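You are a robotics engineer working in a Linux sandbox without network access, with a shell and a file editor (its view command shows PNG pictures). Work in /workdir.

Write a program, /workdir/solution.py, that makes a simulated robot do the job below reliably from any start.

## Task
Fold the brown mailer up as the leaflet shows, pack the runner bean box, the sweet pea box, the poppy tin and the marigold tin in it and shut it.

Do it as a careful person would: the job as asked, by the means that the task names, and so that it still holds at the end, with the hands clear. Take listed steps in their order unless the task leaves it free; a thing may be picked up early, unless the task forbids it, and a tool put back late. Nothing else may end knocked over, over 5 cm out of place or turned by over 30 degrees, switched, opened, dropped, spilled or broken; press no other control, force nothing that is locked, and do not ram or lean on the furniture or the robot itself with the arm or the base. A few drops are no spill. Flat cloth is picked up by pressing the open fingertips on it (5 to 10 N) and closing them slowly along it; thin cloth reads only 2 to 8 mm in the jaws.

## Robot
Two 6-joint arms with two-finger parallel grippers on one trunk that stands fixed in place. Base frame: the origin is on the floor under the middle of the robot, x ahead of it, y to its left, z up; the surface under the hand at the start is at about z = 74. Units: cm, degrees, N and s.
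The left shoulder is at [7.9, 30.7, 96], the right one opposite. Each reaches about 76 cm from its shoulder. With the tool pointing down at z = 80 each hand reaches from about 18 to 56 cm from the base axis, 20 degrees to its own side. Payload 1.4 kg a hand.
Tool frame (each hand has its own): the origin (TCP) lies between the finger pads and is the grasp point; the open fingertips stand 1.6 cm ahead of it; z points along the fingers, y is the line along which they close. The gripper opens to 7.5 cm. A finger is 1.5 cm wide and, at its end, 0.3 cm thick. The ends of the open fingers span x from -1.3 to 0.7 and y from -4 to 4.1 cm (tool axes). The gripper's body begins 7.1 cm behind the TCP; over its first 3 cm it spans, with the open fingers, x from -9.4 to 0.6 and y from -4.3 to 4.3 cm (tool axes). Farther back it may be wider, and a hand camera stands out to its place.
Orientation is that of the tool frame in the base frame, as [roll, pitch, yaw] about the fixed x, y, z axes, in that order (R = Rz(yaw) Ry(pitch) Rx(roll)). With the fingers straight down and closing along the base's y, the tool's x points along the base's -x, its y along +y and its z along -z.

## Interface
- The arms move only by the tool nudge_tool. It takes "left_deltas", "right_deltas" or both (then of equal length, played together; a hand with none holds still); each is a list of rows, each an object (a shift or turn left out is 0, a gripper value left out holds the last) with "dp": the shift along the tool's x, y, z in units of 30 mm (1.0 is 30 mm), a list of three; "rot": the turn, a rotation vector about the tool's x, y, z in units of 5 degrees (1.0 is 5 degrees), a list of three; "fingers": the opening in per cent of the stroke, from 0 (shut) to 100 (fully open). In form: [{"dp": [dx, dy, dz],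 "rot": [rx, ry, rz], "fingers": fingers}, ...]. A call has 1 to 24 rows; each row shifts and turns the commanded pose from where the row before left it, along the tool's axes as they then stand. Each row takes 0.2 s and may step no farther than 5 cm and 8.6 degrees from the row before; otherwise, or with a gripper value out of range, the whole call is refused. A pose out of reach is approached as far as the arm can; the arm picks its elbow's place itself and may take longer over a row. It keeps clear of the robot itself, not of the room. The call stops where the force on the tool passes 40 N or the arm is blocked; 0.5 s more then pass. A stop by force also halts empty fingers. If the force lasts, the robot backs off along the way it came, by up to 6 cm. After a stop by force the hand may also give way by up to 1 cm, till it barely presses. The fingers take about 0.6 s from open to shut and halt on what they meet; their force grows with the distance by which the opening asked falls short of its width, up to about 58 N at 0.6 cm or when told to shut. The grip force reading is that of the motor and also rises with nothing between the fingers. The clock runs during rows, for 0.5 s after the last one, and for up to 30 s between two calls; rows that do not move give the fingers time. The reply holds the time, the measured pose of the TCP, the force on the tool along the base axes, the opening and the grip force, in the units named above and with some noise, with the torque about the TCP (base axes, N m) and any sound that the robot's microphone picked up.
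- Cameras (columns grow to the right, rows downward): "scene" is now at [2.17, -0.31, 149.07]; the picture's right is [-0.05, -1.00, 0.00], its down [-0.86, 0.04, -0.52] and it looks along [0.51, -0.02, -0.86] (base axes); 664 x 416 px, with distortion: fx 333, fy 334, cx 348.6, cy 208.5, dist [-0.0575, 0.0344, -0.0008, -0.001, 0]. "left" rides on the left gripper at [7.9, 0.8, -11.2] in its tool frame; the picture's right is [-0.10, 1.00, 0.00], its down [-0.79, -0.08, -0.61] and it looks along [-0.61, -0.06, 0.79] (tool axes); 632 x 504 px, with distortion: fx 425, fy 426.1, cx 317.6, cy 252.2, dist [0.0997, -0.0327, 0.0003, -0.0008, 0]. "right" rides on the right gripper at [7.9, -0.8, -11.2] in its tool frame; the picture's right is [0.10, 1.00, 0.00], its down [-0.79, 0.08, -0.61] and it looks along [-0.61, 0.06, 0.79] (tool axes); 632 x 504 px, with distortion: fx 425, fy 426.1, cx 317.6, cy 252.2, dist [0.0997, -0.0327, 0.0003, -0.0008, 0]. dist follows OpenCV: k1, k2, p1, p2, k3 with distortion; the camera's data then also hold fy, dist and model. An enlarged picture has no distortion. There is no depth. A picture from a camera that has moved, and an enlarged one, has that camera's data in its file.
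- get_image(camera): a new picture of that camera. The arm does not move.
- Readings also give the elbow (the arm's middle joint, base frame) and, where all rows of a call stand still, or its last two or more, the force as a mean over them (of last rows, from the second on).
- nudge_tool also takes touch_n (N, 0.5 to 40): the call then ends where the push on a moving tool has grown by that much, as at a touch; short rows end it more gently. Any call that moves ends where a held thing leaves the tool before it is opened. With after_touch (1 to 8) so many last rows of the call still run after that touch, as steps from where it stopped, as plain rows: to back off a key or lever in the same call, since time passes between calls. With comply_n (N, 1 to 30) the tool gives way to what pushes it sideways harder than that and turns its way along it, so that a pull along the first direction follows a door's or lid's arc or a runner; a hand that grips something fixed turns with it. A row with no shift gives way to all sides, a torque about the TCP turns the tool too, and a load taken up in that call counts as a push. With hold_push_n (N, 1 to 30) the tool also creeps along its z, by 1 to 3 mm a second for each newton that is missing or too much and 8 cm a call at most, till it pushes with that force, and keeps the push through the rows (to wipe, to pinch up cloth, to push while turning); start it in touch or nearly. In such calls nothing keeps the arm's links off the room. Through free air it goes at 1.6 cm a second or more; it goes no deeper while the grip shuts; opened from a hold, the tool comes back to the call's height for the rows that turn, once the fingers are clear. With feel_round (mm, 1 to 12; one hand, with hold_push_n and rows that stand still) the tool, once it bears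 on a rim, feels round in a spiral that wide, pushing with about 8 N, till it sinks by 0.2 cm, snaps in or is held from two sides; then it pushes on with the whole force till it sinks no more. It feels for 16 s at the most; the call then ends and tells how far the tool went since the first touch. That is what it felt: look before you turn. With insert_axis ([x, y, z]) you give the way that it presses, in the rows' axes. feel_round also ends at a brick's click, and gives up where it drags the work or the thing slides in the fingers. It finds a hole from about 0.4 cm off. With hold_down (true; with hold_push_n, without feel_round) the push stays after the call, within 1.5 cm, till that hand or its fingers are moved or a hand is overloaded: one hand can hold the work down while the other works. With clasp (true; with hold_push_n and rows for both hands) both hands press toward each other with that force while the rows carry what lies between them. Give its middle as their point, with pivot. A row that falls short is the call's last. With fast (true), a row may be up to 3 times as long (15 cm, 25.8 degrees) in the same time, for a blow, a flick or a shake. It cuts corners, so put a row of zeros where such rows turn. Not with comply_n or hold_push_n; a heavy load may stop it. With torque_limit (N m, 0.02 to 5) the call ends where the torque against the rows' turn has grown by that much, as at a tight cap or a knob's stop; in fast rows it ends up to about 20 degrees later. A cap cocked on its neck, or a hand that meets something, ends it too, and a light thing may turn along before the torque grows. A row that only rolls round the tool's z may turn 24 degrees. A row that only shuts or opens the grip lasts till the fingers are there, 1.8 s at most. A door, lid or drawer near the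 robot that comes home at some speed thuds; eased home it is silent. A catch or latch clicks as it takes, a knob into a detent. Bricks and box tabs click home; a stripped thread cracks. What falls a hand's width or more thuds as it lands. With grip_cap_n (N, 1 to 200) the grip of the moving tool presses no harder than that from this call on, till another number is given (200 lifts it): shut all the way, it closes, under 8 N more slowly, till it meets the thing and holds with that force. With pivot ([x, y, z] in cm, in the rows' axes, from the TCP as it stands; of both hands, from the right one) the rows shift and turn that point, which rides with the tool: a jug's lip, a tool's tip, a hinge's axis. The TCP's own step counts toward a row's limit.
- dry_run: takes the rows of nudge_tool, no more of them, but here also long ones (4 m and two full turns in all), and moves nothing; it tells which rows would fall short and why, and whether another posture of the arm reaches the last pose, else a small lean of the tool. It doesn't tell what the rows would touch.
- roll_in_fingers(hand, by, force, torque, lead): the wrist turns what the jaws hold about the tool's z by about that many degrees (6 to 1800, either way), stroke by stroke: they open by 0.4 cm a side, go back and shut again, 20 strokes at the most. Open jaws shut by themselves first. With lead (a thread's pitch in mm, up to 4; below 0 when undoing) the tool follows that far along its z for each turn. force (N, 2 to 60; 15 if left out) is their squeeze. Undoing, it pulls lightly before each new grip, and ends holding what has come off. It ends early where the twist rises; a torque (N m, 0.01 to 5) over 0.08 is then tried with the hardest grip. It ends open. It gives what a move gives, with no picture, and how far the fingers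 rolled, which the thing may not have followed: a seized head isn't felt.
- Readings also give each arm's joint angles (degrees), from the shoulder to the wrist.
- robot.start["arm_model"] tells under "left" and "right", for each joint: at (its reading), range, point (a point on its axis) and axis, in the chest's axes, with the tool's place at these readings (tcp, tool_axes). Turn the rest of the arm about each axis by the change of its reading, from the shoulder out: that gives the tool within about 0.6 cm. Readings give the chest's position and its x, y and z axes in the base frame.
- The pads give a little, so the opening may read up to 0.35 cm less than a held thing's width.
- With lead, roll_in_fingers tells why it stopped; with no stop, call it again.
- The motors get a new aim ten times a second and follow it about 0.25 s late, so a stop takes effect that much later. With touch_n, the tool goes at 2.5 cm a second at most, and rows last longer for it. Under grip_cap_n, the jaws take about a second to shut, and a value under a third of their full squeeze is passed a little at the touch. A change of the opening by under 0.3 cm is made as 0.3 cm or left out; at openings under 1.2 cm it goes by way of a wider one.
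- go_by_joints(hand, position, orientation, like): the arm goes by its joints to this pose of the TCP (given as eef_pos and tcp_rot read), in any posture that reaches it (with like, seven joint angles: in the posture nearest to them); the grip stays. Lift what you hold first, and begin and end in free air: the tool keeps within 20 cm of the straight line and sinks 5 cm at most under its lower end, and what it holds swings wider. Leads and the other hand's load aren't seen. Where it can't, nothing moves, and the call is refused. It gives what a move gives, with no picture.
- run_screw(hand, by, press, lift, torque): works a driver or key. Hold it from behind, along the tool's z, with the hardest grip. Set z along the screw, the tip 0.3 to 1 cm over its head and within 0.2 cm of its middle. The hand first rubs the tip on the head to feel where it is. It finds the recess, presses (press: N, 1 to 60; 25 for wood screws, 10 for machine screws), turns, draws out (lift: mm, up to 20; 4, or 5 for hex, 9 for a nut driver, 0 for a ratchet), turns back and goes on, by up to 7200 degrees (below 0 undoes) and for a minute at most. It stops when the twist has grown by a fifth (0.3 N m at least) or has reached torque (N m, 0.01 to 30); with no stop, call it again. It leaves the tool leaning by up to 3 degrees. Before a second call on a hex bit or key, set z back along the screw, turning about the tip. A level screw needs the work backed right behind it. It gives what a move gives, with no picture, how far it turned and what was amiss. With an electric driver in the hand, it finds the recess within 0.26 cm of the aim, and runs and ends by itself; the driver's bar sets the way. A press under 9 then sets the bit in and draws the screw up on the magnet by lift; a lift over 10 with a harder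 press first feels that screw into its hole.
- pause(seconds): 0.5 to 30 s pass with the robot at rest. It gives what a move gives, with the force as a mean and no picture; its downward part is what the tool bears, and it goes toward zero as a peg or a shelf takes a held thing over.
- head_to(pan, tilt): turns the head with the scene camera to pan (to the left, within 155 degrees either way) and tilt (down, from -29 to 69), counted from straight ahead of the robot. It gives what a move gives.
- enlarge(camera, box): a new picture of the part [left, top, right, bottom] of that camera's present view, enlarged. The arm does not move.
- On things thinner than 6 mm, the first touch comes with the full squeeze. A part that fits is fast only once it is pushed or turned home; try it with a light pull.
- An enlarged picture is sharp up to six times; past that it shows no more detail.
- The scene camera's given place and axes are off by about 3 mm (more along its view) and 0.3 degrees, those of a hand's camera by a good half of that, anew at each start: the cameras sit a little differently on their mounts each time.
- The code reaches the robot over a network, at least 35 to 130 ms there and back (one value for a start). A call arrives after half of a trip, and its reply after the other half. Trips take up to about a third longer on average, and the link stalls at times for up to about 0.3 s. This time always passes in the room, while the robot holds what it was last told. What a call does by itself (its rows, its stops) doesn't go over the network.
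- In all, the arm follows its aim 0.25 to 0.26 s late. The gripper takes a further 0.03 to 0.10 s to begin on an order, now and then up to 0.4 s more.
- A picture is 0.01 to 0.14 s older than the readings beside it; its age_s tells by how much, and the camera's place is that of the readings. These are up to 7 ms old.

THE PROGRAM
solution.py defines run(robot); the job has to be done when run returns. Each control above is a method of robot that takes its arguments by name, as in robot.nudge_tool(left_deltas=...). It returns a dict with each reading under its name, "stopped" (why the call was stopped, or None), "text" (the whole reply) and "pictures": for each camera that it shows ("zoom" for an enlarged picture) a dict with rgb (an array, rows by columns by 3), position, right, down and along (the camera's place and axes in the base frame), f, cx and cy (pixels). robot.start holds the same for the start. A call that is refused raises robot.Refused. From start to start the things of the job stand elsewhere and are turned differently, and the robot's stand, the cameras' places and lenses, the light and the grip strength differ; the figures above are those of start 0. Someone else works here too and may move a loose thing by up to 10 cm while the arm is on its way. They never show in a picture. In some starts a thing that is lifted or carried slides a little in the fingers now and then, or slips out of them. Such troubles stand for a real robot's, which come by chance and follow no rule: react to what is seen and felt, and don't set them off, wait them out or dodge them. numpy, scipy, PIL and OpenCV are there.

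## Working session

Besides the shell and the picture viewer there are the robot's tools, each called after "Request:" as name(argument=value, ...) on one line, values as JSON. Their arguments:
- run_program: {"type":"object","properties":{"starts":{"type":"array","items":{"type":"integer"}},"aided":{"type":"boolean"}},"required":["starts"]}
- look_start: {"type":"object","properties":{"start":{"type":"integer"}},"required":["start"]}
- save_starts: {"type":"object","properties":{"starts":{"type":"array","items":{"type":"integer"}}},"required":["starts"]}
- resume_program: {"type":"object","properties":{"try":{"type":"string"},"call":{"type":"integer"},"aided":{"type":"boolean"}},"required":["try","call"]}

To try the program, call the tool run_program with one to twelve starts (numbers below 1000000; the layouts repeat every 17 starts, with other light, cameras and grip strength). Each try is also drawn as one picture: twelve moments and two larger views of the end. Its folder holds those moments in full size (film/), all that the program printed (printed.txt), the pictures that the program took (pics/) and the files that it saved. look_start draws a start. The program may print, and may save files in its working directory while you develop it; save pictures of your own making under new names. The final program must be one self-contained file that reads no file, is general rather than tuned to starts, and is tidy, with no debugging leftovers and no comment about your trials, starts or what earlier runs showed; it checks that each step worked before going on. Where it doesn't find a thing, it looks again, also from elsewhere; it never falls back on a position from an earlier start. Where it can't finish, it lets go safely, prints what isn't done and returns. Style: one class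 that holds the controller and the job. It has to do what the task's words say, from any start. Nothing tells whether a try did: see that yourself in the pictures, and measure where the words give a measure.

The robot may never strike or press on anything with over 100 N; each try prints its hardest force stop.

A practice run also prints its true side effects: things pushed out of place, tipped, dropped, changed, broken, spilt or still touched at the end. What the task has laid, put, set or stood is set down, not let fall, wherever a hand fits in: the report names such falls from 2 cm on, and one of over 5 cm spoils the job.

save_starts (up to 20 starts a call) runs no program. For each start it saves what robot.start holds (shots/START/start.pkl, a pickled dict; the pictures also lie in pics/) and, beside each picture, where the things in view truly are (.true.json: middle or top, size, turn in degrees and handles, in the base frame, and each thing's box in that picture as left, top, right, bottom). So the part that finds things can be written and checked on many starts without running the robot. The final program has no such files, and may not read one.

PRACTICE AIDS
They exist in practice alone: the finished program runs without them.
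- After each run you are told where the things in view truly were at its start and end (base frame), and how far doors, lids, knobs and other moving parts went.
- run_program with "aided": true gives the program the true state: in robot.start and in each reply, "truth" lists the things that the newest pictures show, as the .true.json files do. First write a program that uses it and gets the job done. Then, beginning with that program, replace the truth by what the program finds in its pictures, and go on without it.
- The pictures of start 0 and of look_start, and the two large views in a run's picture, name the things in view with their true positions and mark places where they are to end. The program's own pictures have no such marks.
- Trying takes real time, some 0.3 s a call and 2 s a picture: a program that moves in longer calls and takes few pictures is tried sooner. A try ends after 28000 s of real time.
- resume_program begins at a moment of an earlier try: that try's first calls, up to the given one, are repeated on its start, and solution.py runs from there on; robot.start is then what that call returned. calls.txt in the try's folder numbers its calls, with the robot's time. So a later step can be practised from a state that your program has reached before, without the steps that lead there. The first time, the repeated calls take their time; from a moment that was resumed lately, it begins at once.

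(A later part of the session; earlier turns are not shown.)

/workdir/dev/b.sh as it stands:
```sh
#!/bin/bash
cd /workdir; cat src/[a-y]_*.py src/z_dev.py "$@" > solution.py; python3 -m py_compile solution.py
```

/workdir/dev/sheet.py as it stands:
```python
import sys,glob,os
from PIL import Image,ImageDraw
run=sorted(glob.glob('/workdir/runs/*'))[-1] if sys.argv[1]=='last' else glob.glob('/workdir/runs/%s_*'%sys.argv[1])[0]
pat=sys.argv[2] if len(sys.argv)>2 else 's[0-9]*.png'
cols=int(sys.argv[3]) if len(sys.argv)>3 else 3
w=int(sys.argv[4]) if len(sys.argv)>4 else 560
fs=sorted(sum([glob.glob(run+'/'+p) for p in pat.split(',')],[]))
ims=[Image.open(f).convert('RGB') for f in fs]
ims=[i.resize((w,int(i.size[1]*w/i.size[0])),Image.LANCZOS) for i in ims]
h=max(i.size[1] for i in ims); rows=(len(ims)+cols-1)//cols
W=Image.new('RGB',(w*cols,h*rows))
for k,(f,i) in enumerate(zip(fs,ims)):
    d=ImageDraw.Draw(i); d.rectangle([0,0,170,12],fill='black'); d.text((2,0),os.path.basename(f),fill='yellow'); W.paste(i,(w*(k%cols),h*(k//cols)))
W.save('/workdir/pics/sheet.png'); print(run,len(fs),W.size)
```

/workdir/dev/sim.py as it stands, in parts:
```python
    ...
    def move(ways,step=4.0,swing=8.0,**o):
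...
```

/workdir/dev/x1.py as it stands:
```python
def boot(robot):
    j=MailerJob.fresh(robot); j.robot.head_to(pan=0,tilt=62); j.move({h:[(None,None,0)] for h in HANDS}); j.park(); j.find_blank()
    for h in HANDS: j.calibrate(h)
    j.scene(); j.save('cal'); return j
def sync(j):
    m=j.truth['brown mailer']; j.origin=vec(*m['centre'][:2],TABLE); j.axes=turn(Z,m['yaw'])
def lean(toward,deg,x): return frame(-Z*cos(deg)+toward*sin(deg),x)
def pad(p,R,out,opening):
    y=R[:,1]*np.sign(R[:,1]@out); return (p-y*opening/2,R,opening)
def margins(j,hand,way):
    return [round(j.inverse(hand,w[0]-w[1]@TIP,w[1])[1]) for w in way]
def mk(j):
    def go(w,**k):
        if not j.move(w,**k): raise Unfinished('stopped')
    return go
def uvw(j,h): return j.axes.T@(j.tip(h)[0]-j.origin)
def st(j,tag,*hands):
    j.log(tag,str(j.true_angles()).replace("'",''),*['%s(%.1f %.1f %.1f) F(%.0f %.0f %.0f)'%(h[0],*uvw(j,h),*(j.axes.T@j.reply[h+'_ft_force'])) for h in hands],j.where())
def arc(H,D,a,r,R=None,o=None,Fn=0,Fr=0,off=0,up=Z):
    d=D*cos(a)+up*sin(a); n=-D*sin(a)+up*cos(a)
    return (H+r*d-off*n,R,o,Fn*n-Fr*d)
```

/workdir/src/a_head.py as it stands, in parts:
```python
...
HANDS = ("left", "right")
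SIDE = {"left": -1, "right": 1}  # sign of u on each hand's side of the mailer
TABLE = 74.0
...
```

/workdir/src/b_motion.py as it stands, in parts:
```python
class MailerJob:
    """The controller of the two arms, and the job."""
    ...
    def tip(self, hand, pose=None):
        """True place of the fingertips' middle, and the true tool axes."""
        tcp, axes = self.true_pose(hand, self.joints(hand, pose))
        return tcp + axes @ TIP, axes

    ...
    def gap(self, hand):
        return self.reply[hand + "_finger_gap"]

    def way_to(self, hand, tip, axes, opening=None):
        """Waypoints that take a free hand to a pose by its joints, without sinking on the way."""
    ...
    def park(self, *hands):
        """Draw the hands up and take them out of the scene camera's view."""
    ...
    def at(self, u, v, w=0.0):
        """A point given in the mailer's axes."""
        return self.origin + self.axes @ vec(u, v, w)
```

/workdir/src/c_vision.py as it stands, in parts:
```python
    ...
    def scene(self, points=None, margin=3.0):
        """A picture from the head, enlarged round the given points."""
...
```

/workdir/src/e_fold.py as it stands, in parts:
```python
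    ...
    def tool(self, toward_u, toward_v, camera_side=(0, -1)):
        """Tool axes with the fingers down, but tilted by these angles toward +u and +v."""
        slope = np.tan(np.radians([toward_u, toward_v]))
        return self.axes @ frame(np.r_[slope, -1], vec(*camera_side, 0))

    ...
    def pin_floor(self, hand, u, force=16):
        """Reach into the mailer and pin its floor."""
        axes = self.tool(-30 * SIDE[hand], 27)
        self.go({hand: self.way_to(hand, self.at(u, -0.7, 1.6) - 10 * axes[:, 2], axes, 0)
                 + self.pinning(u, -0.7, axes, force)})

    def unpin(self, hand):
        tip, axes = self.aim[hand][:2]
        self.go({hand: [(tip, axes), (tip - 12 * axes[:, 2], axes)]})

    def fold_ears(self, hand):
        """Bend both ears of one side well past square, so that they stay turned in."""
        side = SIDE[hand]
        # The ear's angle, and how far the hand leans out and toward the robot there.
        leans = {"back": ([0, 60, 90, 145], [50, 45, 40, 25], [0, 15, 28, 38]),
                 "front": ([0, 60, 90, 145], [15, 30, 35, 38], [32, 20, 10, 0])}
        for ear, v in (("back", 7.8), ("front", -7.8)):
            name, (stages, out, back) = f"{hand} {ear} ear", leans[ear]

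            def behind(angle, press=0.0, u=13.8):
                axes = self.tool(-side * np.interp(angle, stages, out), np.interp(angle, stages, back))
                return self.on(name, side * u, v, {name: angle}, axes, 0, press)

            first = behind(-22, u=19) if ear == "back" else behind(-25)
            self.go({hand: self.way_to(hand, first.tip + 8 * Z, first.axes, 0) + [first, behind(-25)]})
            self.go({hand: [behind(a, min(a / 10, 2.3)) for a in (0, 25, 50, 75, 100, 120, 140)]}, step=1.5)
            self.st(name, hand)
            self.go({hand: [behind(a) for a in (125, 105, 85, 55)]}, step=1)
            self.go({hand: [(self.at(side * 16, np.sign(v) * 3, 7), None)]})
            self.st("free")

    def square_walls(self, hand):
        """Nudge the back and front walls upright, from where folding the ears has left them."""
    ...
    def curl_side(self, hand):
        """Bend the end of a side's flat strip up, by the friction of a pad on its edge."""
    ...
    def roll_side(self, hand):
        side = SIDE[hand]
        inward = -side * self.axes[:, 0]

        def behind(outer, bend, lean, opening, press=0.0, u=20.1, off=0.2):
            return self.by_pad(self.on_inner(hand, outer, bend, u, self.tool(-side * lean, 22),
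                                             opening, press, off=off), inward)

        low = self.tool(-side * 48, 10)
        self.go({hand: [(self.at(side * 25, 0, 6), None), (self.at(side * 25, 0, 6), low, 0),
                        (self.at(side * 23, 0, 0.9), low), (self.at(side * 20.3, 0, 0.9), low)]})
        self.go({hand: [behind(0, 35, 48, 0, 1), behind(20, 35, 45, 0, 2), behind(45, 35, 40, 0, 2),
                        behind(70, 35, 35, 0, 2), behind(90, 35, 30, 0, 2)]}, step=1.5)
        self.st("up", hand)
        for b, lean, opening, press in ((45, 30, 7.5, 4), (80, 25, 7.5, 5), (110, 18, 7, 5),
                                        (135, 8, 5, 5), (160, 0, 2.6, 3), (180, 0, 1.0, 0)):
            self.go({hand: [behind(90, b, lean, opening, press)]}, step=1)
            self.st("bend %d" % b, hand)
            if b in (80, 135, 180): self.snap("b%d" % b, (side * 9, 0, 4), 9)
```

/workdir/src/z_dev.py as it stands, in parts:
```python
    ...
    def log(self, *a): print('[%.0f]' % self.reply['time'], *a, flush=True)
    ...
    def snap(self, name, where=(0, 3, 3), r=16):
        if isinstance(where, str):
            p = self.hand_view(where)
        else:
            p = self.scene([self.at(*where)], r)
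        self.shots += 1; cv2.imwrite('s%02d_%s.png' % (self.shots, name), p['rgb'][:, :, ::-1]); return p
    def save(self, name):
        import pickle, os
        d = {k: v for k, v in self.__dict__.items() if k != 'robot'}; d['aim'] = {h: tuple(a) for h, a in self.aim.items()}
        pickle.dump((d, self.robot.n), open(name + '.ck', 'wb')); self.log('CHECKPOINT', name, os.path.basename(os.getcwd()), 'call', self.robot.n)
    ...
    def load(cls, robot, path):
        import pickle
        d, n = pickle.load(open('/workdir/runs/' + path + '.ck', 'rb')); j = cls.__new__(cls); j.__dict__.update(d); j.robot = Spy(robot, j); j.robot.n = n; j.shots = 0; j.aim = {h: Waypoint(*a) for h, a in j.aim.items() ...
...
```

Request:
resume_program(try="041_start3", call=98, aided=true)

```text
start 3: the program crashed; ended at 278 s after 22 calls; force stops 0; side effects: seed mailer right side is still touched; seed mailer right roll is still touched; seed mailer right inner is still touched; picture: runs/043_start3/film.png
truly, at the start (base frame, cm): brown mailer middle [42.8, -4.8, 74.1], turned 15.0 degrees; runner bean box middle [44.5, 31.6, 75.0], turned -125.0 degrees; brown mailer inside top [42.7, -4.4, 74.3], turned 15.0 degrees; sweet pea box middle [24.1, 35.1, 74.9], turned -125.0 degrees; poppy tin middle [36.2, -25.3, 74.8], turned 72.0 degrees; marigold tin middle [29.0, -36.9, 74.8], turned 46.0 degrees; brown mailer left lid wing middle [27.8, 8.9, 74.1], turned to 0.0 degrees (shut 90.0, open 0.0); brown mailer lid middle [38.5, 11.6, 74.1], turned to -0.0 degrees (shut 90.0, open 0.0); brown mailer tuck flap middle [36.5, 19.4, 74.1], turned to -0.0 degrees (shut 90.0, open 0.0); brown mailer left front ear middle [33.1, -16.0, 74.1],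 turned to -0.0 degrees (shut 90.0, open 0.0); brown mailer left wall top middle [27.1, -8.9, 74.1], turned to 0.0 degrees (shut 90.0, open 0.0); brown mailer left outer wall middle [30.2, -8.1, 74.1], turned to -0.0 degrees (shut 90.0, open 0.0); brown mailer left inner wall middle [24.0, -9.7, 74.1], turned to 0.0 degrees (shut 90.0, open 0.0); brown mailer left back ear middle [28.8, 0.2, 74.1], turned to 0.0 degrees (shut 90.0, open 0.0); brown mailer back wall middle [40.6, 3.5, 74.1], turned to -0.0 degrees (shut 90.0, open 0.0); brown mailer right lid wing middle [49.2, 14.5, 74.1], turned to 0.0 degrees (shut 90.0, open 0.0)
truly, at the end (base frame, cm): brown mailer middle [41.3, -0.3, 74.1], turned -92.0 degrees; runner bean box middle [44.5, 31.6, 75.0], turned -125.0 degrees; brown mailer inside top [41.7, -0.3, 74.3], turned -92.0 degrees; sweet pea box middle [24.1, 35.1, 74.9], turned -125.0 degrees; poppy tin middle [34.3, -25.7, 74.8], turned 96.0 degrees; marigold tin middle [29.0, -36.9, 74.8], turned 46.0 degrees; brown mailer right wall top middle [41.0, -13.2, 79.6], turned to 20.5 degrees (shut 90.0, open 0.0); brown mailer right inner wall middle [41.0, -12.9, 82.7], turned to 15.9 degrees (shut 90.0, open 0.0); brown mailer right front ear middle [36.8, -10.4, 77.6], turned to 78.9 degrees (shut 90.0, open 0.0); brown mailer right outer wall middle [41.0, -11.8, 76.7], turned to 61.0 degrees (shut 90.0, open 0.0); brown mailer front wall middle [34.7, -0.1, 76.9], turned to 71.5 degrees (shut 90.0, open 0.0); brown mailer right back ear middle [45.0, -10.6, 77.5], turned to 79.4 degrees (shut 90.0, open 0.0); brown mailer back wall middle [47.7, -0.5, 77.0], turned to 75.0 degrees (shut 90.0, open 0.0); brown mailer left front ear middle [37.4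, 10.0, 77.5], turned to 78.5 degrees (shut 90.0, open 0.0); brown mailer right lid wing middle [49.5, -11.6, 85.2], turned to 0.0 degrees (shut 90.0, open 0.0); brown mailer left outer wall middle [41.6, 12.7, 74.2], turned to 0.0 degrees (shut 90.0, open 0.0)
truly, parts that move: brown mailer left lid wing turns from 90 (shut) to 0 (open) degrees: 0 at the start, 0 to 0.6 on the way, 0.6 at the end; brown mailer lid turns from 90 (shut) to 0 (open) degrees: -0 at the start, -0 to 0.8 on the way, 0.7 at the end; brown mailer tuck flap turns from 90 (shut) to 0 (open) degrees: -0 at the start, -0 to -0 on the way, -0 at the end; brown mailer left front ear turns from 90 (shut) to 0 (open) degrees: -0 at the start, -0 to 78.7 on the way, 78.5 at the end; brown mailer left wall top turns from 90 (shut) to 0 (open) degrees: 0 at the start, 0 to 0 on the way, 0 at the end; brown mailer left outer wall turns from 90 (shut) to 0 (open) degrees: -0 at the start, -0 to -0 on the way, 0 at the end; brown mailer left inner wall turns from 90 (shut) to 0 (open) degrees: 0 at the start, 0 to 0 on the way, 0 at the end; brown mailer left back ear turns from 90 (shut) to 0 (open) degrees: 0 at the start, 0 to 71.5 on the way, 71.4 at the end
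[247] back square {lfe:79 lbe:72 bw:92 fw:80 rbe:73 rfe:81} r(8.4 6.4 3.8) F(0 4 -0) box 0.0 0.0 0.1/0
[254] front square {lfe:79 lbe:72 bw:84 fw:92 rbe:73 rfe:81} r(4.0 -5.8 4.5) F(1 -3 -0) box 0.0 0.0 0.1/0
[256] square {lfe:79 lbe:72 bw:84 fw:89 rbe:73 rfe:81} box 0.0 0.0 0.1/0
[262] lifted {lfe:79 lbe:72 bw:84 fw:89 rbe:73 rwt:17 riw:39 rfe:81} r(17.7 -0.2 5.2) F(6 -0 3) box 0.0 0.0 0.1/0
[264] let go {lfe:79 lbe:72 bw:84 fw:89 rbe:73 rwt:2 riw:14 rfe:81} r(22.5 -0.1 3.9) F(-1 2 -1) box 0.0 0.0 0.1/0
[264] CHECKPOINT lifted 043_start3 call 110
[270] up {lfe:79 lbe:72 bw:77 fw:85 rbe:90 row:90 rwt:13 riw:29 rfe:90} r(7.9 -0.4 9.4) F(3 -1 0) box 0.0 0.0 0.1/0
[272] bend 45 {lfe:79 lbe:72 bw:77 fw:85 rbe:80 row:60 rwt:3 riw:14 rfe:85} r(10.1 -0.7 7.2) F(-1 1 -0) box 0.0 0.0 0.1/0
[273] bend 80 {lfe:79 lbe:72 bw:77 fw:85 rbe:73 row:42 rwt:7 riw:20 rfe:82} r(10.8 -1.3 4.3) F(3 -1 2) box 0.0 0.0 0.1/0
[274] bend 110 {lfe:79 lbe:72 bw:77 fw:85 rbe:73 row:31 rwt:13 riw:32 rfe:81} r(12.1 -1.1 2.6) F(3 -1 3) box 0.0 0.0 0.1/0
[275] bend 135 {lfe:79 lbe:72 bw:77 fw:84 rbe:73 row:35 rwt:15 riw:37 rfe:77} r(12.8 -1.2 2.4) F(4 -1 2) box 0.0 0.0 0.1/0
[276] bend 160 {lfe:79 lbe:72 bw:75 fw:66 rbe:76 row:52 rwt:29 riw:13 rfe:70} r(12.5 -1.2 3.6) F(5 -6 9) box -0.0 0.1 0.1/0
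[278] !! ['stopped in row 1 (right hand): the held thing left the tool; the commanded pose is now the measured one']
Traceback (most recent call last):
  File "solution.py", line 907, in run
    j.pin_floor('left',1,18); j.square_walls('right'); j.curl_side('right'); j.save('lifted'); j.roll_side('right')
                                                                                               ~~~~~~~~~~~^^^^^^^^^
  File "solution.py", line 827, in roll_side
    self.go({hand: [behind(90, b, lean, opening, press)]}, step=1)
    ~~~~~~~^^^^^^^^^^^^^^^^^^^^^^^^^^^^^^^^^^^^^^^^^^^^^^^^^^^^^^^
  File "solution.py", line 343, in go
    raise Unfinished("a move was cut short")
<run_path>.Unfinished: a move was cut short
```

```bash
cd /workdir && python3 dev/sheet.py last 's0*.png,film/1*.png' 2 700; tail -12 runs/043_start3/calls.txt
```

```text
/workdir/runs/043_start3 4 (1400, 874)
109 262.2 s nudge_tool
110 264.2 s nudge_tool
111 266.6 s nudge_tool
112 270.1 s nudge_tool
113 271.6 s nudge_tool
114 272.6 s nudge_tool
115 272.7 s enlarge
116 274.3 s nudge_tool
117 275.3 s nudge_tool
118 275.4 s enlarge
119 276.2 s nudge_tool
120 277.9 s nudge_tool
```

View /workdir/pics/sheet.png

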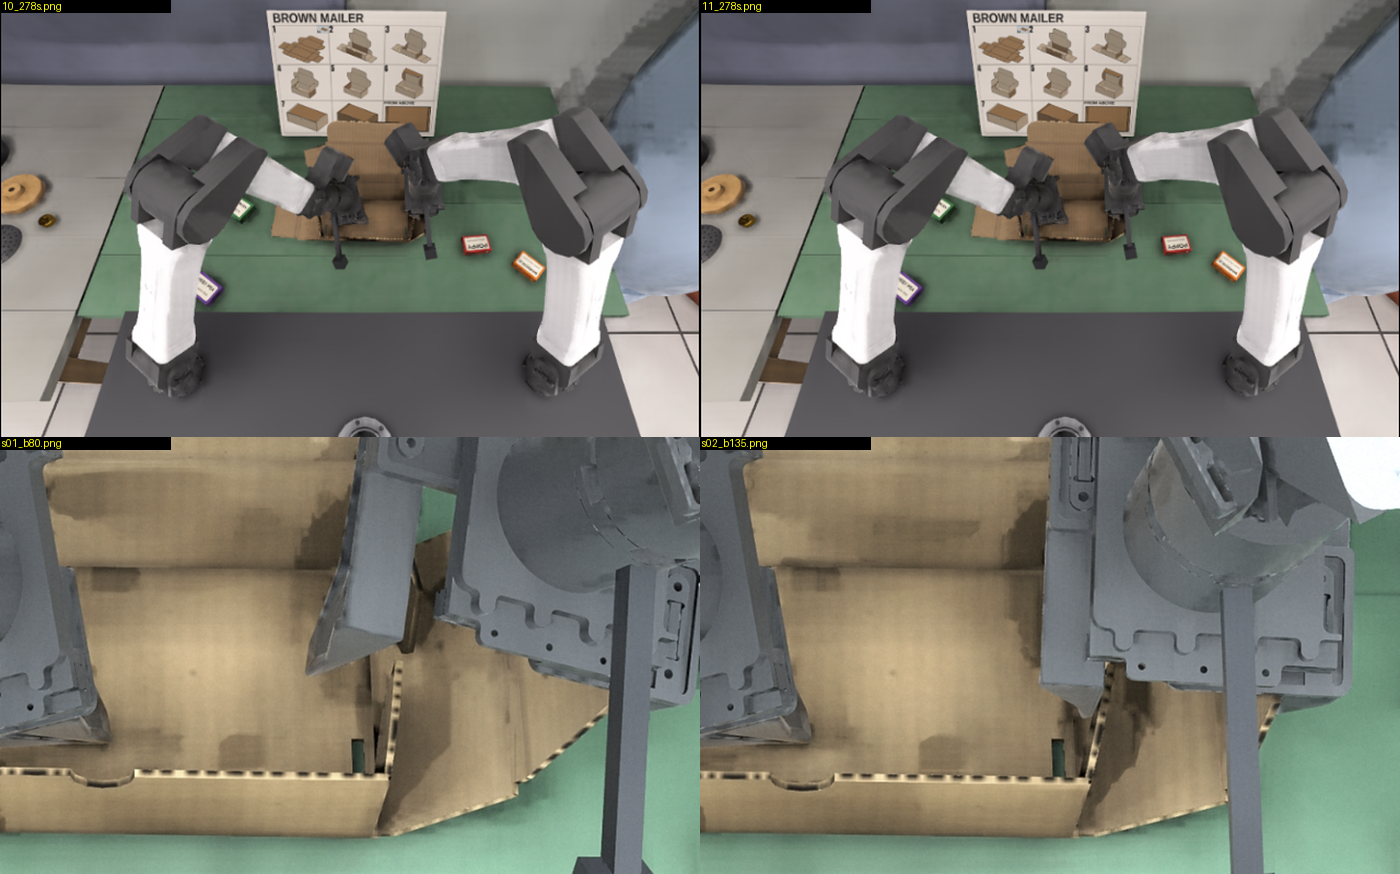

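```bash
cd /workdir && python3 - <<'EOF'
s=open('/workdir/src/e_fold.py').read()
s=s.replace('''for a in (0, 25, 50, 75, 100, 120, 140)]}, step=1.5)
''','''for a in (0, 25, 50, 75, 100, 120, 140, most)]}, step=1.5)
            self.robot.pause(seconds=12)
''')
s=s.replace('''for ear, v in (("back", 7.8), ("front", -7.8)):''','''for ear, v, most in (("back", 7.8, 157), ("front", -7.8, 144)):''')
s=s.replace("for a in (125, 105, 85, 55)","for a in (135, 115, 95, 65)")
s=s.replace("press=0.0, u=20.1, off=0.2","press=0.0, u=19.8, off=0.2")
s=s.replace('''[behind(0, 35, 48, 0, 1), behind(20, 35, 45, 0, 2), behind(45, 35, 40, 0, 2),
                        behind(70, 35, 35, 0, 2), behind(90, 35, 30, 0, 2)]}, step=1.5)''','''[behind(0, 35, 48, 0, 1), behind(15, 35, 45, 1.5, 2), behind(40, 35, 38, 5, 2),
                        behind(65, 35, 33, 7.5, 2), behind(90, 35, 30, 7.5, 2)]}, step=0.8)''')
s=s.replace("((45, 30, 7.5, 4), (80, 25, 7.5, 5)","((55, 30, 7.5, 4), (80, 25, 7.5, 5)")
open('/workdir/src/e_fold.py','w').write(s)
EOF
cat > dev/e22.py <<'EOF'
def run(robot):
    j=MailerJob.load(robot,'041_start3/B')
    for h,o in (HANDS,HANDS[::-1]):
        j.pin_floor(o,2*SIDE[o]); j.fold_ears(h); j.unpin(o); j.park(); j.scene(); j.st('done'); j.sync()
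    j.save('ears')
    j.pin_floor('left',1,18); j.square_walls('right'); j.curl_side('right'); j.save('lifted'); j.roll_side('right')
    j.go({'right':[(None,None,0)]},grip_cap_n=25); j.st('pinched','right'); j.log(j.gap('right'))
    j.go({'right':[(None,None,3),(None,None,3)]},grip_cap_n=200); j.st('open','right')
    j.snap('end',(9,0,4),9)
EOF
dev/b.sh dev/x1.py dev/e22.py
```

```text
(no output)
```

Request:
resume_program(try="041_start3", call=72, aided=true)

```text
start 3: the program ran to its end; ended at 330 s after 56 calls; force stops 0; side effects: seed mailer is still touched; seed mailer right inner is still touched; picture: runs/044_start3/film.png
truly, at the start (base frame, cm): brown mailer middle [42.8, -4.8, 74.1], turned 15.0 degrees; runner bean box middle [44.5, 31.6, 75.0], turned -125.0 degrees; brown mailer inside top [42.7, -4.4, 74.3], turned 15.0 degrees; sweet pea box middle [24.1, 35.1, 74.9], turned -125.0 degrees; poppy tin middle [36.2, -25.3, 74.8], turned 72.0 degrees; marigold tin middle [29.0, -36.9, 74.8], turned 46.0 degrees; brown mailer left lid wing middle [27.8, 8.9, 74.1], turned to 0.0 degrees (shut 90.0, open 0.0); brown mailer lid middle [38.5, 11.6, 74.1], turned to -0.0 degrees (shut 90.0, open 0.0); brown mailer tuck flap middle [36.5, 19.4, 74.1], turned to -0.0 degrees (shut 90.0, open 0.0); brown mailer left front ear middle [33.1, -16.0, 74.1], turned to -0.0 degrees (shut 90.0, open 0.0); brown mailer left wall top middle [27.1, -8.9, 74.1], turned to 0.0 degrees (shut 90.0, open 0.0); brown mailer left outer wall middle [30.2, -8.1, 74.1], turned to -0.0 degrees (shut 90.0, open 0.0); brown mailer left inner wall middle [24.0, -9.7, 74.1], turned to 0.0 degrees (shut 90.0, open 0.0); brown mailer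 left back ear middle [28.8, 0.2, 74.1], turned to 0.0 degrees (shut 90.0, open 0.0); brown mailer back wall middle [40.6, 3.5, 74.1], turned to -0.0 degrees (shut 90.0, open 0.0); brown mailer right lid wing middle [49.2, 14.5, 74.1], turned to 0.0 degrees (shut 90.0, open 0.0)
truly, at the end (base frame, cm): brown mailer middle [41.5, -0.3, 74.1], turned -91.0 degrees; runner bean box middle [44.5, 31.6, 75.0], turned -125.0 degrees; brown mailer inside top [41.9, -0.3, 74.3], turned -91.0 degrees; sweet pea box middle [24.1, 35.1, 74.9], turned -125.0 degrees; poppy tin middle [34.3, -25.7, 74.8], turned 96.0 degrees; marigold tin middle [29.0, -36.9, 74.8], turned 46.0 degrees; brown mailer right wall top middle [41.4, -10.3, 80.1], turned to 72.9 degrees (shut 90.0, open 0.0); brown mailer right inner wall middle [41.4, -8.6, 77.7], turned to 78.9 degrees (shut 90.0, open 0.0); brown mailer right outer wall middle [41.4, -10.5, 77.1], turned to 87.6 degrees (shut 90.0, open 0.0); brown mailer right front ear middle [38.2, -10.1, 77.0], turned to 89.3 degrees (shut 90.0, open 0.0); brown mailer front wall middle [35.8, -0.3, 77.0], turned to 88.7 degrees (shut 90.0, open 0.0); brown mailer right back ear middle [44.8, -10.2, 77.1], turned to 89.1 degrees (shut 90.0, open 0.0); brown mailer back wall middle [47.5, -0.4, 77.1], turned to 84.5 degrees (shut 90.0, open 0.0); brown mailer left front ear middle [38.4, 9.2, 77.0], turned to 95.2 degrees (shut 90.0, open 0.0); brown mailer right lid wing middle [48.1, -11.5, 85.5], turned to 0.0 degrees (shut 90.0, open 0.0); brown mailer left outer wall middle [41.7, 12.7, 74.2], turned to 0.0 degrees (shut 90.0, open 0.0)
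truly, parts that move: brown mailer left lid wing turns from 90 (shut) to 0 (open) degrees: 0 at the start, 0 to 0.5 on the way, 0.5 at the end; brown mailer lid turns from 90 (shut) to 0 (open) degrees: -0 at the start, -0 to 1.3 on the way, 0.7 at the end; brown mailer tuck flap turns from 90 (shut) to 0 (open) degrees: -0 at the start, -1.4 to 1.2 on the way, 1.2 at the end; brown mailer left front ear turns from 90 (shut) to 0 (open) degrees: -0 at the start, -27.8 to 159.3 on the way, 95.2 at the end; brown mailer left wall top turns from 90 (shut) to 0 (open) degrees: 0 at the start, 0 to 0 on the way, -0 at the end; brown mailer left outer wall turns from 90 (shut) to 0 (open) degrees: -0 at the start, -0 to 2.3 on the way, 0 at the end; brown mailer left inner wall turns from 90 (shut) to 0 (open) degrees: 0 at the start, 0 to 0 on the way, 0 at the end; brown mailer left back ear turns from 90 (shut) to 0 (open) degrees: 0 at the start, -14.6 to 157.4 on the way, 94.1 at the end
[186] left back ear {lfe:-13 lbe:157 bw:68 fw:87 rfe:-13} l(-6.2 5.1 3.6) F(-2 -2 3) box 0.0 0.2 0.1/-1
[202] free {lfe:-13 lbe:94 bw:68 fw:87 rfe:-13} box 0.0 0.2 0.1/-1
[208] left front ear {lfe:159 lbe:94 bw:68 fw:78 rfe:-13} l(-6.4 -3.5 2.9) F(-1 2 1) box 0.0 0.2 0.1/-1
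[224] free {lfe:95 lbe:94 bw:68 fw:78 rfe:-13} box 0.0 0.2 0.1/-1
[230] done {lfe:95 rfe:-13} box -0.1 0.3 0.1/-1
[242] right back ear {lfe:96 lbe:94 bw:67 fw:79 rbe:160} r(5.9 5.2 3.8) F(2 -2 0) box 0.0 0.0 0.1/0
[258] free {lfe:96 lbe:94 bw:67 fw:79 rbe:96 rfe:-13} box 0.0 0.0 0.1/0
[264] right front ear {lfe:95 lbe:94 bw:67 fw:81 rbe:96 rfe:167} r(6.3 -4.3 2.8) F(2 0 1) box 0.0 0.0 0.1/0
[280] free {lfe:95 lbe:94 bw:67 fw:81 rbe:96 rfe:100} box 0.0 0.0 0.1/0
[286] done {lfe:95 rfe:100} box 0.2 0.1 0.1/0
[286] CHECKPOINT ears 044_start3 call 102
[296] back square {lfe:95 lbe:94 bw:92 fw:81 rbe:96 rfe:100} r(8.4 6.5 3.7) F(-0 8 -2) box 0.0 0.0 0.1/0
[303] front square {lfe:95 lbe:94 bw:84 fw:92 rbe:96 rfe:100} r(4.1 -5.9 4.4) F(2 -5 0) box 0.0 0.0 0.1/0
[306] square {lfe:95 lbe:94 bw:84 fw:89 rbe:96 rfe:100} box 0.0 0.0 0.1/0
[312] lifted {lfe:95 lbe:94 bw:84 fw:89 rbe:96 rwt:16 riw:40 rfe:100} r(17.6 -0.4 5.2) F(5 1 4) box 0.0 0.0 0.1/0
[314] let go {lfe:95 lbe:94 bw:84 fw:89 rbe:96 riw:15 rfe:100} r(22.5 0.0 4.0) F(-1 4 -1) box 0.0 0.0 0.1/0
[314] CHECKPOINT lifted 044_start3 call 114
[320] up {lfe:95 lbe:94 bw:84 fw:89 rbe:96 row:91 rwt:12 riw:29 rfe:100} r(11.4 -0.5 7.2) F(2 -1 0) box 0.0 0.0 0.1/0
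[322] bend 55 {lfe:95 lbe:94 bw:84 fw:89 rbe:96 row:91 rwt:22 riw:39 rfe:101} r(10.6 -0.5 6.4) F(3 4 2) box 0.0 0.0 0.1/0
[323] bend 80 {lfe:95 lbe:94 bw:84 fw:89 rbe:96 row:91 rwt:46 riw:41 rfe:101} r(10.2 -0.5 5.3) F(2 -4 3) box 0.0 0.0 0.1/0
[324] bend 110 {lfe:95 lbe:94 bw:84 fw:89 rbe:90 row:88 rwt:91 riw:39 rfe:94} r(10.8 -0.5 3.5) F(-0 2 2) box 0.0 0.0 0.1/0
[325] bend 135 {lfe:95 lbe:94 bw:85 fw:89 rbe:90 row:89 rwt:93 riw:56 rfe:89} r(10.6 -0.4 3.5) F(-1 -2 3) box 0.0 0.0 0.1/0
[327] bend 160 {lfe:95 lbe:94 bw:85 fw:89 rbe:90 row:89 rwt:93 riw:68 rfe:89} r(9.9 -0.3 3.4) F(-1 -1 1) box 0.0 0.0 0.1/0
[328] bend 180 {lfe:95 lbe:94 bw:85 fw:89 rbe:92 row:90 rwt:74 riw:96 rfe:93} r(9.4 -0.3 3.5) F(4 -3 2) box 0.0 0.0 0.1/0
[329] pinched {lfe:95 lbe:94 bw:85 fw:89 rbe:92 row:90 rwt:74 riw:96 rfe:93} r(9.5 -0.3 3.5) F(2 -2 3) box 0.0 0.0 0.1/0
[329] 1.37
[330] open {lfe:95 lbe:94 bw:84 fw:89 rbe:89 row:88 rwt:73 riw:79 rfe:89} r(9.3 -0.0 3.5) F(0 0 1) box 0.0 0.0 0.1/0
```

```bash
cd /workdir && python3 - <<'EOF'
s=open('/workdir/src/e_fold.py').read()
i=s.index('        for b, lean, opening, press in')
s=s[:i]+'''        self.go({hand: [behind(90, 60, 30, 7.5, 4), behind(90, 90, 22, 7.5, 3.5, 20.3),
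                        behind(90, 115, 14, 7, 3.5, 20.6)]}, step=1)
        self.st("over", hand)
        upright = self.tool(0, 22)
        for gap, w, down in ((4.6, 2.8, 2), (3.2, 1.6, 4), (2.3, 1.1, 4)):
            self.go({hand: [(self.at(side * (10.2 - gap / 2), 0, w), upright, gap, 2 * inward - down * Z)]}, step=0.6)
            self.st("gap %.1f" % gap, hand)
        self.move({hand: [(self.at(side * 9.6, 0, 1.2), upright, 0, 2 * inward), (None, None, 0, 2 * inward)]}, step=0.3)
        self.st("pinched %.2f" % self.gap(hand), hand)
'''
open('/workdir/src/e_fold.py','w').write(s)
EOF
cat > dev/e22.py <<'EOF'
def run(robot):
    j=MailerJob.load(robot,'044_start3/lifted'); j.roll_side('right')
    j.snap('pinch',(9,0,4),9)
    j.go({'right':[(None,None,3),(None,None,3)]}); j.st('open','right')
    j.go({'right':[(j.at(9.5,-3,10),None)]}); j.unpin('left'); j.park()
    j.snap('end',(0,0,4),15); j.st('end'); j.sync(); j.save('side1')
EOF
dev/b.sh dev/x1.py dev/e22.py
```

```text
(no output)
```

Request:
resume_program(try="044_start3", call=114, aided=true)

```text
start 3: the program ran to its end; ended at 337 s after 14 calls; force stops 0; side effects: none; picture: runs/045_start3/film.png
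truly, at the start (base frame, cm): brown mailer middle [42.8, -4.8, 74.1], turned 15.0 degrees; runner bean box middle [44.5, 31.6, 75.0], turned -125.0 degrees; brown mailer inside top [42.7, -4.4, 74.3], turned 15.0 degrees; sweet pea box middle [24.1, 35.1, 74.9], turned -125.0 degrees; poppy tin middle [36.2, -25.3, 74.8], turned 72.0 degrees; marigold tin middle [29.0, -36.9, 74.8], turned 46.0 degrees; brown mailer left lid wing middle [27.8, 8.9, 74.1], turned to 0.0 degrees (shut 90.0, open 0.0); brown mailer lid middle [38.5, 11.6, 74.1], turned to -0.0 degrees (shut 90.0, open 0.0); brown mailer tuck flap middle [36.5, 19.4, 74.1], turned to -0.0 degrees (shut 90.0, open 0.0); brown mailer left front ear middle [33.1, -16.0, 74.1], turned to -0.0 degrees (shut 90.0, open 0.0); brown mailer left wall top middle [27.1, -8.9, 74.1], turned to 0.0 degrees (shut 90.0, open 0.0); brown mailer left outer wall middle [30.2, -8.1, 74.1], turned to -0.0 degrees (shut 90.0, open 0.0); brown mailer left inner wall middle [24.0, -9.7, 74.1], turned to 0.0 degrees (shut 90.0, open 0.0); brown mailer left back ear middle [28.8, 0.2, 74.1], turned to 0.0 degrees (shut 90.0, open 0.0); brown mailer back wall middle [40.6, 3.5, 74.1], turned to -0.0 degrees (shut 90.0, open 0.0); brown mailer right lid wing middle [49.2, 14.5, 74.1], turned to 0.0 degrees (shut 90.0, open 0.0)
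truly, at the end (base frame, cm): brown mailer middle [41.6, -0.5, 74.1], turned -91.0 degrees; runner bean box middle [44.5, 31.6, 75.0], turned -125.0 degrees; brown mailer inside top [42.0, -0.5, 74.3], turned -91.0 degrees; sweet pea box middle [24.1, 35.1, 74.9], turned -125.0 degrees; poppy tin middle [34.3, -25.7, 74.8], turned 96.0 degrees; marigold tin middle [29.0, -36.9, 74.8], turned 46.0 degrees; brown mailer left inner wall middle [41.8, 18.9, 74.2], turned to 0.0 degrees (shut 90.0, open 0.0); brown mailer left wall top middle [41.8, 15.7, 74.2], turned to -0.0 degrees (shut 90.0, open 0.0); brown mailer right lid wing middle [48.1, -11.7, 85.5], turned to 0.0 degrees (shut 90.0, open 0.0); brown mailer left lid wing middle [48.4, 10.5, 85.5], turned to 0.5 degrees (shut 90.0, open 0.0); brown mailer right wall top middle [41.5, -10.3, 80.1], turned to 69.5 degrees (shut 90.0, open 0.0); brown mailer left outer wall middle [41.8, 12.5, 74.2], turned to 0.0 degrees (shut 90.0, open 0.0); brown mailer right front ear middle [38.3, -10.3, 77.0], turned to 89.5 degrees (shut 90.0, open 0.0); brown mailer right outer wall middle [41.5, -10.6, 77.1], turned to 89.8 degrees (shut 90.0, open 0.0); brown mailer right inner wall middle [41.5, -9.9, 77.3], turned to 108.9 degrees (shut 90.0, open 0.0); brown mailer left front ear middle [38.5, 9.0, 77.0], turned to 95.2 degrees (shut 90.0, open 0.0)
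truly, parts that move: brown mailer left lid wing turns from 90 (shut) to 0 (open) degrees: 0 at the start, 0 to 0.5 on the way, 0.5 at the end; brown mailer lid turns from 90 (shut) to 0 (open) degrees: -0 at the start, -0 to 0.8 on the way, 0.7 at the end; brown mailer tuck flap turns from 90 (shut) to 0 (open) degrees: -0 at the start, -0 to -0 on the way, -0 at the end; brown mailer left front ear turns from 90 (shut) to 0 (open) degrees: -0 at the start, -13.2 to 159.3 on the way, 95.2 at the end; brown mailer left wall top turns from 90 (shut) to 0 (open) degrees: 0 at the start, 0 to 0 on the way, -0 at the end; brown mailer left outer wall turns from 90 (shut) to 0 (open) degrees: -0 at the start, -0 to -0 on the way, 0 at the end; brown mailer left inner wall turns from 90 (shut) to 0 (open) degrees: 0 at the start, 0 to 0 on the way, 0 at the end; brown mailer left back ear turns from 90 (shut) to 0 (open) degrees: 0 at the start, -0.7 to 157.4 on the way, 94.1 at the end
[320] up {lfe:95 lbe:94 bw:84 fw:89 rbe:96 row:91 rwt:11 riw:29 rfe:100} r(11.4 -0.4 7.3) F(2 2 -1) box 0.0 0.0 0.1/0
[323] over {lfe:95 lbe:94 bw:84 fw:89 rbe:90 row:88 rwt:87 riw:38 rfe:96} r(10.0 -0.3 3.5) F(0 -2 1) box 0.0 0.0 0.1/0
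[324] gap 4.6 {lfe:95 lbe:94 bw:84 fw:89 rbe:90 row:90 rwt:91 riw:39 rfe:94} r(7.7 -0.2 3.1) F(4 -3 3) box 0.0 0.0 0.1/0
[326] gap 3.2 {lfe:95 lbe:94 bw:85 fw:89 rbe:90 row:90 rwt:94 riw:59 rfe:94} r(8.4 -0.2 1.8) F(-2 2 1) box 0.0 0.0 0.1/0
[327] gap 2.3 {lfe:95 lbe:94 bw:85 fw:89 rbe:90 row:90 rwt:92 riw:68 rfe:94} r(8.7 -0.3 1.7) F(2 -2 9) box 0.0 0.0 0.1/0
[328] pinched 0.84 {lfe:95 lbe:94 bw:85 fw:89 rbe:90 row:90 rwt:70 riw:110 rfe:90} r(9.5 -0.2 1.7) F(1 1 4) box 0.0 0.0 0.1/0
[329] open {lfe:95 lbe:94 bw:85 fw:89 rbe:90 row:90 rwt:70 riw:109 rfe:90} r(9.7 -0.2 1.4) F(0 -1 1) box 0.0 0.0 0.1/0
[337] end {lfe:95 row:90 rwt:70 riw:109 rfe:90} box 0.2 0.1 0.1/0
[337] CHECKPOINT side1 045_start3 call 128
```

```bash
cd /workdir; python3 dev/sheet.py last 's0*.png' 2 700
```

```text
/workdir/runs/045_start3 2 (1400, 437)
```

View /workdir/pics/sheet.png

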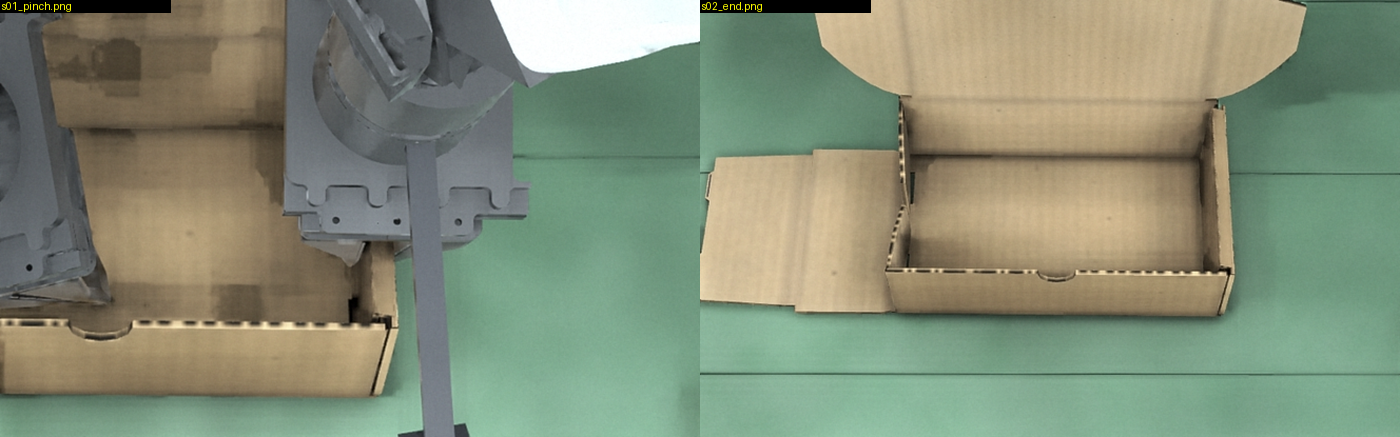

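```bash
cd /workdir && cat > dev/e23.py <<'EOF'
def run(robot):
    j=MailerJob.load(robot,'045_start3/side1'); h='right'; side=1
    R=j.tool(-55*side,0)
    def P(w,f=0): return (j.at(side*8.5,-1,w),R,0,-f*Z)
    j.go({h:j.way_to(h,*P(10)[:3])+[P(7.5)]})
    for f in (5,12,20,28):
        j.go({h:[P(6.2,f)]},step=1); j.st('press %d'%f,h); j.log([l for l in j.reply['text'].split('\n') if 'sound' in l.lower() or 'click' in l])
        j.go({h:[P(7.5)]},step=1); j.st('  free')
    j.park(); j.scene(); j.sync()
    j.pin_floor('right',-1,18); j.curl_side('left'); j.roll_side('left'); h='left'; side=-1
    j.go({h:[(None,None,3),(None,None,3)]}); j.st('open',h)
    j.go({h:[(j.at(side*9.5,-3,10),None)]}); j.unpin('right'); j.park()
    j.snap('end',(0,0,4),15); j.st('end'); j.sync(); j.save('side2')
EOF
dev/b.sh dev/x1.py dev/e23.py
```

```text
(no output)
```

Request:
resume_program(try="045_start3", call=128, aided=true)

```text
start 3: the program ran to its end; ended at 395 s after 30 calls; force stops 0; side effects: none; picture: runs/046_start3/film.png
truly, at the start (base frame, cm): brown mailer middle [42.8, -4.8, 74.1], turned 15.0 degrees; runner bean box middle [44.5, 31.6, 75.0], turned -125.0 degrees; brown mailer inside top [42.7, -4.4, 74.3], turned 15.0 degrees; sweet pea box middle [24.1, 35.1, 74.9], turned -125.0 degrees; poppy tin middle [36.2, -25.3, 74.8], turned 72.0 degrees; marigold tin middle [29.0, -36.9, 74.8], turned 46.0 degrees; brown mailer left lid wing middle [27.8, 8.9, 74.1], turned to 0.0 degrees (shut 90.0, open 0.0); brown mailer lid middle [38.5, 11.6, 74.1], turned to -0.0 degrees (shut 90.0, open 0.0); brown mailer tuck flap middle [36.5, 19.4, 74.1], turned to -0.0 degrees (shut 90.0, open 0.0); brown mailer left front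 ear middle [33.1, -16.0, 74.1], turned to -0.0 degrees (shut 90.0, open 0.0); brown mailer left wall top middle [27.1, -8.9, 74.1], turned to 0.0 degrees (shut 90.0, open 0.0); brown mailer left outer wall middle [30.2, -8.1, 74.1], turned to -0.0 degrees (shut 90.0, open 0.0); brown mailer left inner wall middle [24.0, -9.7, 74.1], turned to 0.0 degrees (shut 90.0, open 0.0); brown mailer left back ear middle [28.8, 0.2, 74.1], turned to 0.0 degrees (shut 90.0, open 0.0); brown mailer back wall middle [40.6, 3.5, 74.1], turned to -0.0 degrees (shut 90.0, open 0.0); brown mailer right lid wing middle [49.2, 14.5, 74.1], turned to 0.0 degrees (shut 90.0, open 0.0)
truly, at the end (base frame, cm): brown mailer middle [41.7, 0.9, 74.1], turned -90.0 degrees; runner bean box middle [44.5, 31.6, 75.0], turned -125.0 degrees; brown mailer inside top [42.1, 0.9, 74.3], turned -90.0 degrees; sweet pea box middle [24.1, 35.1, 74.9], turned -125.0 degrees; poppy tin middle [34.3, -25.7, 74.8], turned 96.0 degrees; marigold tin middle [29.0, -36.9, 74.8], turned 46.0 degrees; brown mailer left wall top middle [41.7, 14.6, 79.0], turned to 52.9 degrees (shut 90.0, open 0.0); brown mailer right wall top middle [41.8, -12.9, 78.9], turned to 52.3 degrees (shut 90.0, open 0.0); brown mailer left inner wall middle [41.7, 11.8, 80.3], turned to 56.9 degrees (shut 90.0, open 0.0); brown mailer left lid wing middle [48.6, 12.0, 85.5], turned to 0.5 degrees (shut 90.0, open 0.0); brown mailer left outer wall middle [41.7, 12.8, 76.4], turned to 50.8 degrees (shut 90.0, open 0.0); brown mailer right inner wall middle [41.8, -10.1, 79.9], turned to 63.5 degrees (shut 90.0, open 0.0); brown mailer left front ear middle [38.4, 10.7, 77.1], turned to 89.4 degrees (shut 90.0, open 0.0); brown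 mailer right lid wing middle [48.7, -10.1, 85.5], turned to -0.1 degrees (shut 90.0, open 0.0); brown mailer right outer wall middle [41.8, -11.1, 76.4], turned to 49.0 degrees (shut 90.0, open 0.0); brown mailer right front ear middle [38.4, -8.9, 77.1], turned to 89.4 degrees (shut 90.0, open 0.0)
truly, parts that move: brown mailer left lid wing turns from 90 (shut) to 0 (open) degrees: 0 at the start, 0 to 0.5 on the way, 0.5 at the end; brown mailer lid turns from 90 (shut) to 0 (open) degrees: -0 at the start, -0 to 0.7 on the way, 0.3 at the end; brown mailer tuck flap turns from 90 (shut) to 0 (open) degrees: -0 at the start, -0 to 1.1 on the way, 1.1 at the end; brown mailer left front ear turns from 90 (shut) to 0 (open) degrees: -0 at the start, -0 to 95.2 on the way, 89.4 at the end; brown mailer left wall top turns from 90 (shut) to 0 (open) degrees: 0 at the start, 0 to 97.4 on the way, 52.9 at the end; brown mailer left outer wall turns from 90 (shut) to 0 (open) degrees: -0 at the start, -0 to 90.6 on the way, 50.8 at the end; brown mailer left inner wall turns from 90 (shut) to 0 (open) degrees: 0 at the start, 0 to 111 on the way, 56.9 at the end; brown mailer left back ear turns from 90 (shut) to 0 (open) degrees: 0 at the start, 0 to 94 on the way, 88.5 at the end
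[342] press 5 {bw:84 fw:89 rbe:90 row:90 rwt:69 riw:109 rfe:90} r(8.8 -1.2 6.2) F(2 -1 6) box -0.9 0.1 0.1/2
[342] []
[342]   free {bw:84 fw:89 rbe:90 row:90 rwt:70 riw:109 rfe:90} box -1.0 0.1 0.1/2
[344] press 12 {bw:84 fw:89 rbe:91 row:90 rwt:69 riw:109 rfe:91} r(8.8 -1.1 6.1) F(4 -2 15) box -1.0 0.1 0.1/2
[344] []
[345]   free {bw:84 fw:89 rbe:90 row:90 rwt:70 riw:108 rfe:90} box -1.1 0.1 0.1/2
[347] press 20 {bw:85 fw:89 rbe:89 row:88 rwt:92 riw:54 rfe:89} r(8.8 -1.0 5.8) F(-0 -3 22) box -1.1 0.1 0.1/2
[347] []
[349]   free {bw:84 fw:89 rbe:89 row:52 rwt:52 riw:55 rfe:89} box -1.2 -0.0 0.1/2
[352] press 28 {bw:85 fw:89 rbe:94 row:49 rwt:55 riw:66 rfe:89} r(9.0 -1.6 5.2) F(2 -2 32) box -1.2 0.1 0.1/2
[352] []
[355]   free {bw:84 fw:89 rbe:95 row:49 rwt:52 riw:64 rfe:89} box -1.2 -0.0 0.1/1
[370] lifted {lfe:95 lwt:20 liw:32 lbe:94 bw:84 fw:89 rbe:95 riw:64 rfe:89} l(-17.9 -0.3 5.3) F(-6 -1 4) box 0.0 0.0 0.1/0
[372] let go {lfe:95 lwt:4 liw:10 lbe:94 bw:84 fw:89 rbe:95 riw:64 rfe:89} l(-22.6 -0.0 4.0) F(1 1 -0) box 0.0 0.0 0.1/0
[379] up {lfe:95 lwt:16 low:91 liw:23 lbe:94 bw:84 fw:89 rbe:95 riw:64 rfe:89} l(-11.9 -0.4 7.0) F(-3 -2 0) box 0.0 0.0 0.1/0
[381] over {lfe:95 lwt:92 low:90 liw:32 lbe:94 bw:85 fw:89 rbe:95 rfe:89} l(-10.0 -0.3 3.6) F(-0 -1 3) box 0.0 0.0 0.1/0
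[383] gap 4.6 {lfe:90 lwt:95 low:90 liw:39 lbe:93 bw:85 fw:89 rbe:95 rfe:89} l(-7.9 -0.3 3.1) F(-5 -3 0) box 0.0 0.0 0.1/0
[384] gap 3.2 {lfe:94 lwt:97 low:90 liw:57 lbe:93 bw:86 fw:89 rbe:95 rfe:89} l(-8.5 -0.4 1.8) F(-2 -1 4) box 0.0 0.0 0.1/0
[385] gap 2.3 {lfe:94 lwt:89 low:90 liw:72 lbe:93 bw:84 fw:89 rbe:95 rfe:89} l(-8.8 -0.3 1.7) F(-4 -4 10) box 0.0 0.0 0.1/0
[386] pinched 0.84 {lfe:90 lwt:69 low:90 liw:111 lbe:90 bw:84 fw:89 rbe:95 rfe:89} l(-9.6 -0.3 1.8) F(-2 1 4) box 0.0 0.1 0.1/0
[387] open {lfe:89 lwt:73 low:89 liw:93 lbe:89 bw:84 fw:89 rbe:95 rfe:89} l(-9.7 -0.0 1.6) F(0 -1 1) box 0.0 0.1 0.1/0
[395] end {lfe:89 lwt:53 low:51 liw:57 lbe:88 row:49 rwt:52 riw:64} box -0.2 0.1 0.1/0
[395] CHECKPOINT side2 046_start3 call 158
```

```bash
cd /workdir && cat > dev/e22.py <<'EOF'
def run(robot):
    j=MailerJob.load(robot,'044_start3/lifted'); j.roll_side('right'); h='right'; j.save('pinched')
    a=j.aim[h]
    def ang(): A=j.truth; return [A['right '+k]['now'] for k in ('outer wall','wall top','inner wall')], j.gap(h), j.reply[h+'_gripper_force']
    j.log(ang())
    for cap in (25,15,10,7,5,3):
        j.move({h:[a,a,a]},grip_cap_n=cap); j.log(cap,ang())
        j.move({h:[a._replace(push=a.push-6*Z),a]}); j.log('  down',ang(),j.tip(h)[0][2]-TABLE)
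    j.snap('pinch',(9,0,4),9)
    j.go({'right':[(None,None,3),(None,None,3)]},grip_cap_n=200); j.st('open','right')
EOF
dev/b.sh dev/x1.py dev/e22.py
```

```text
(no output)
```

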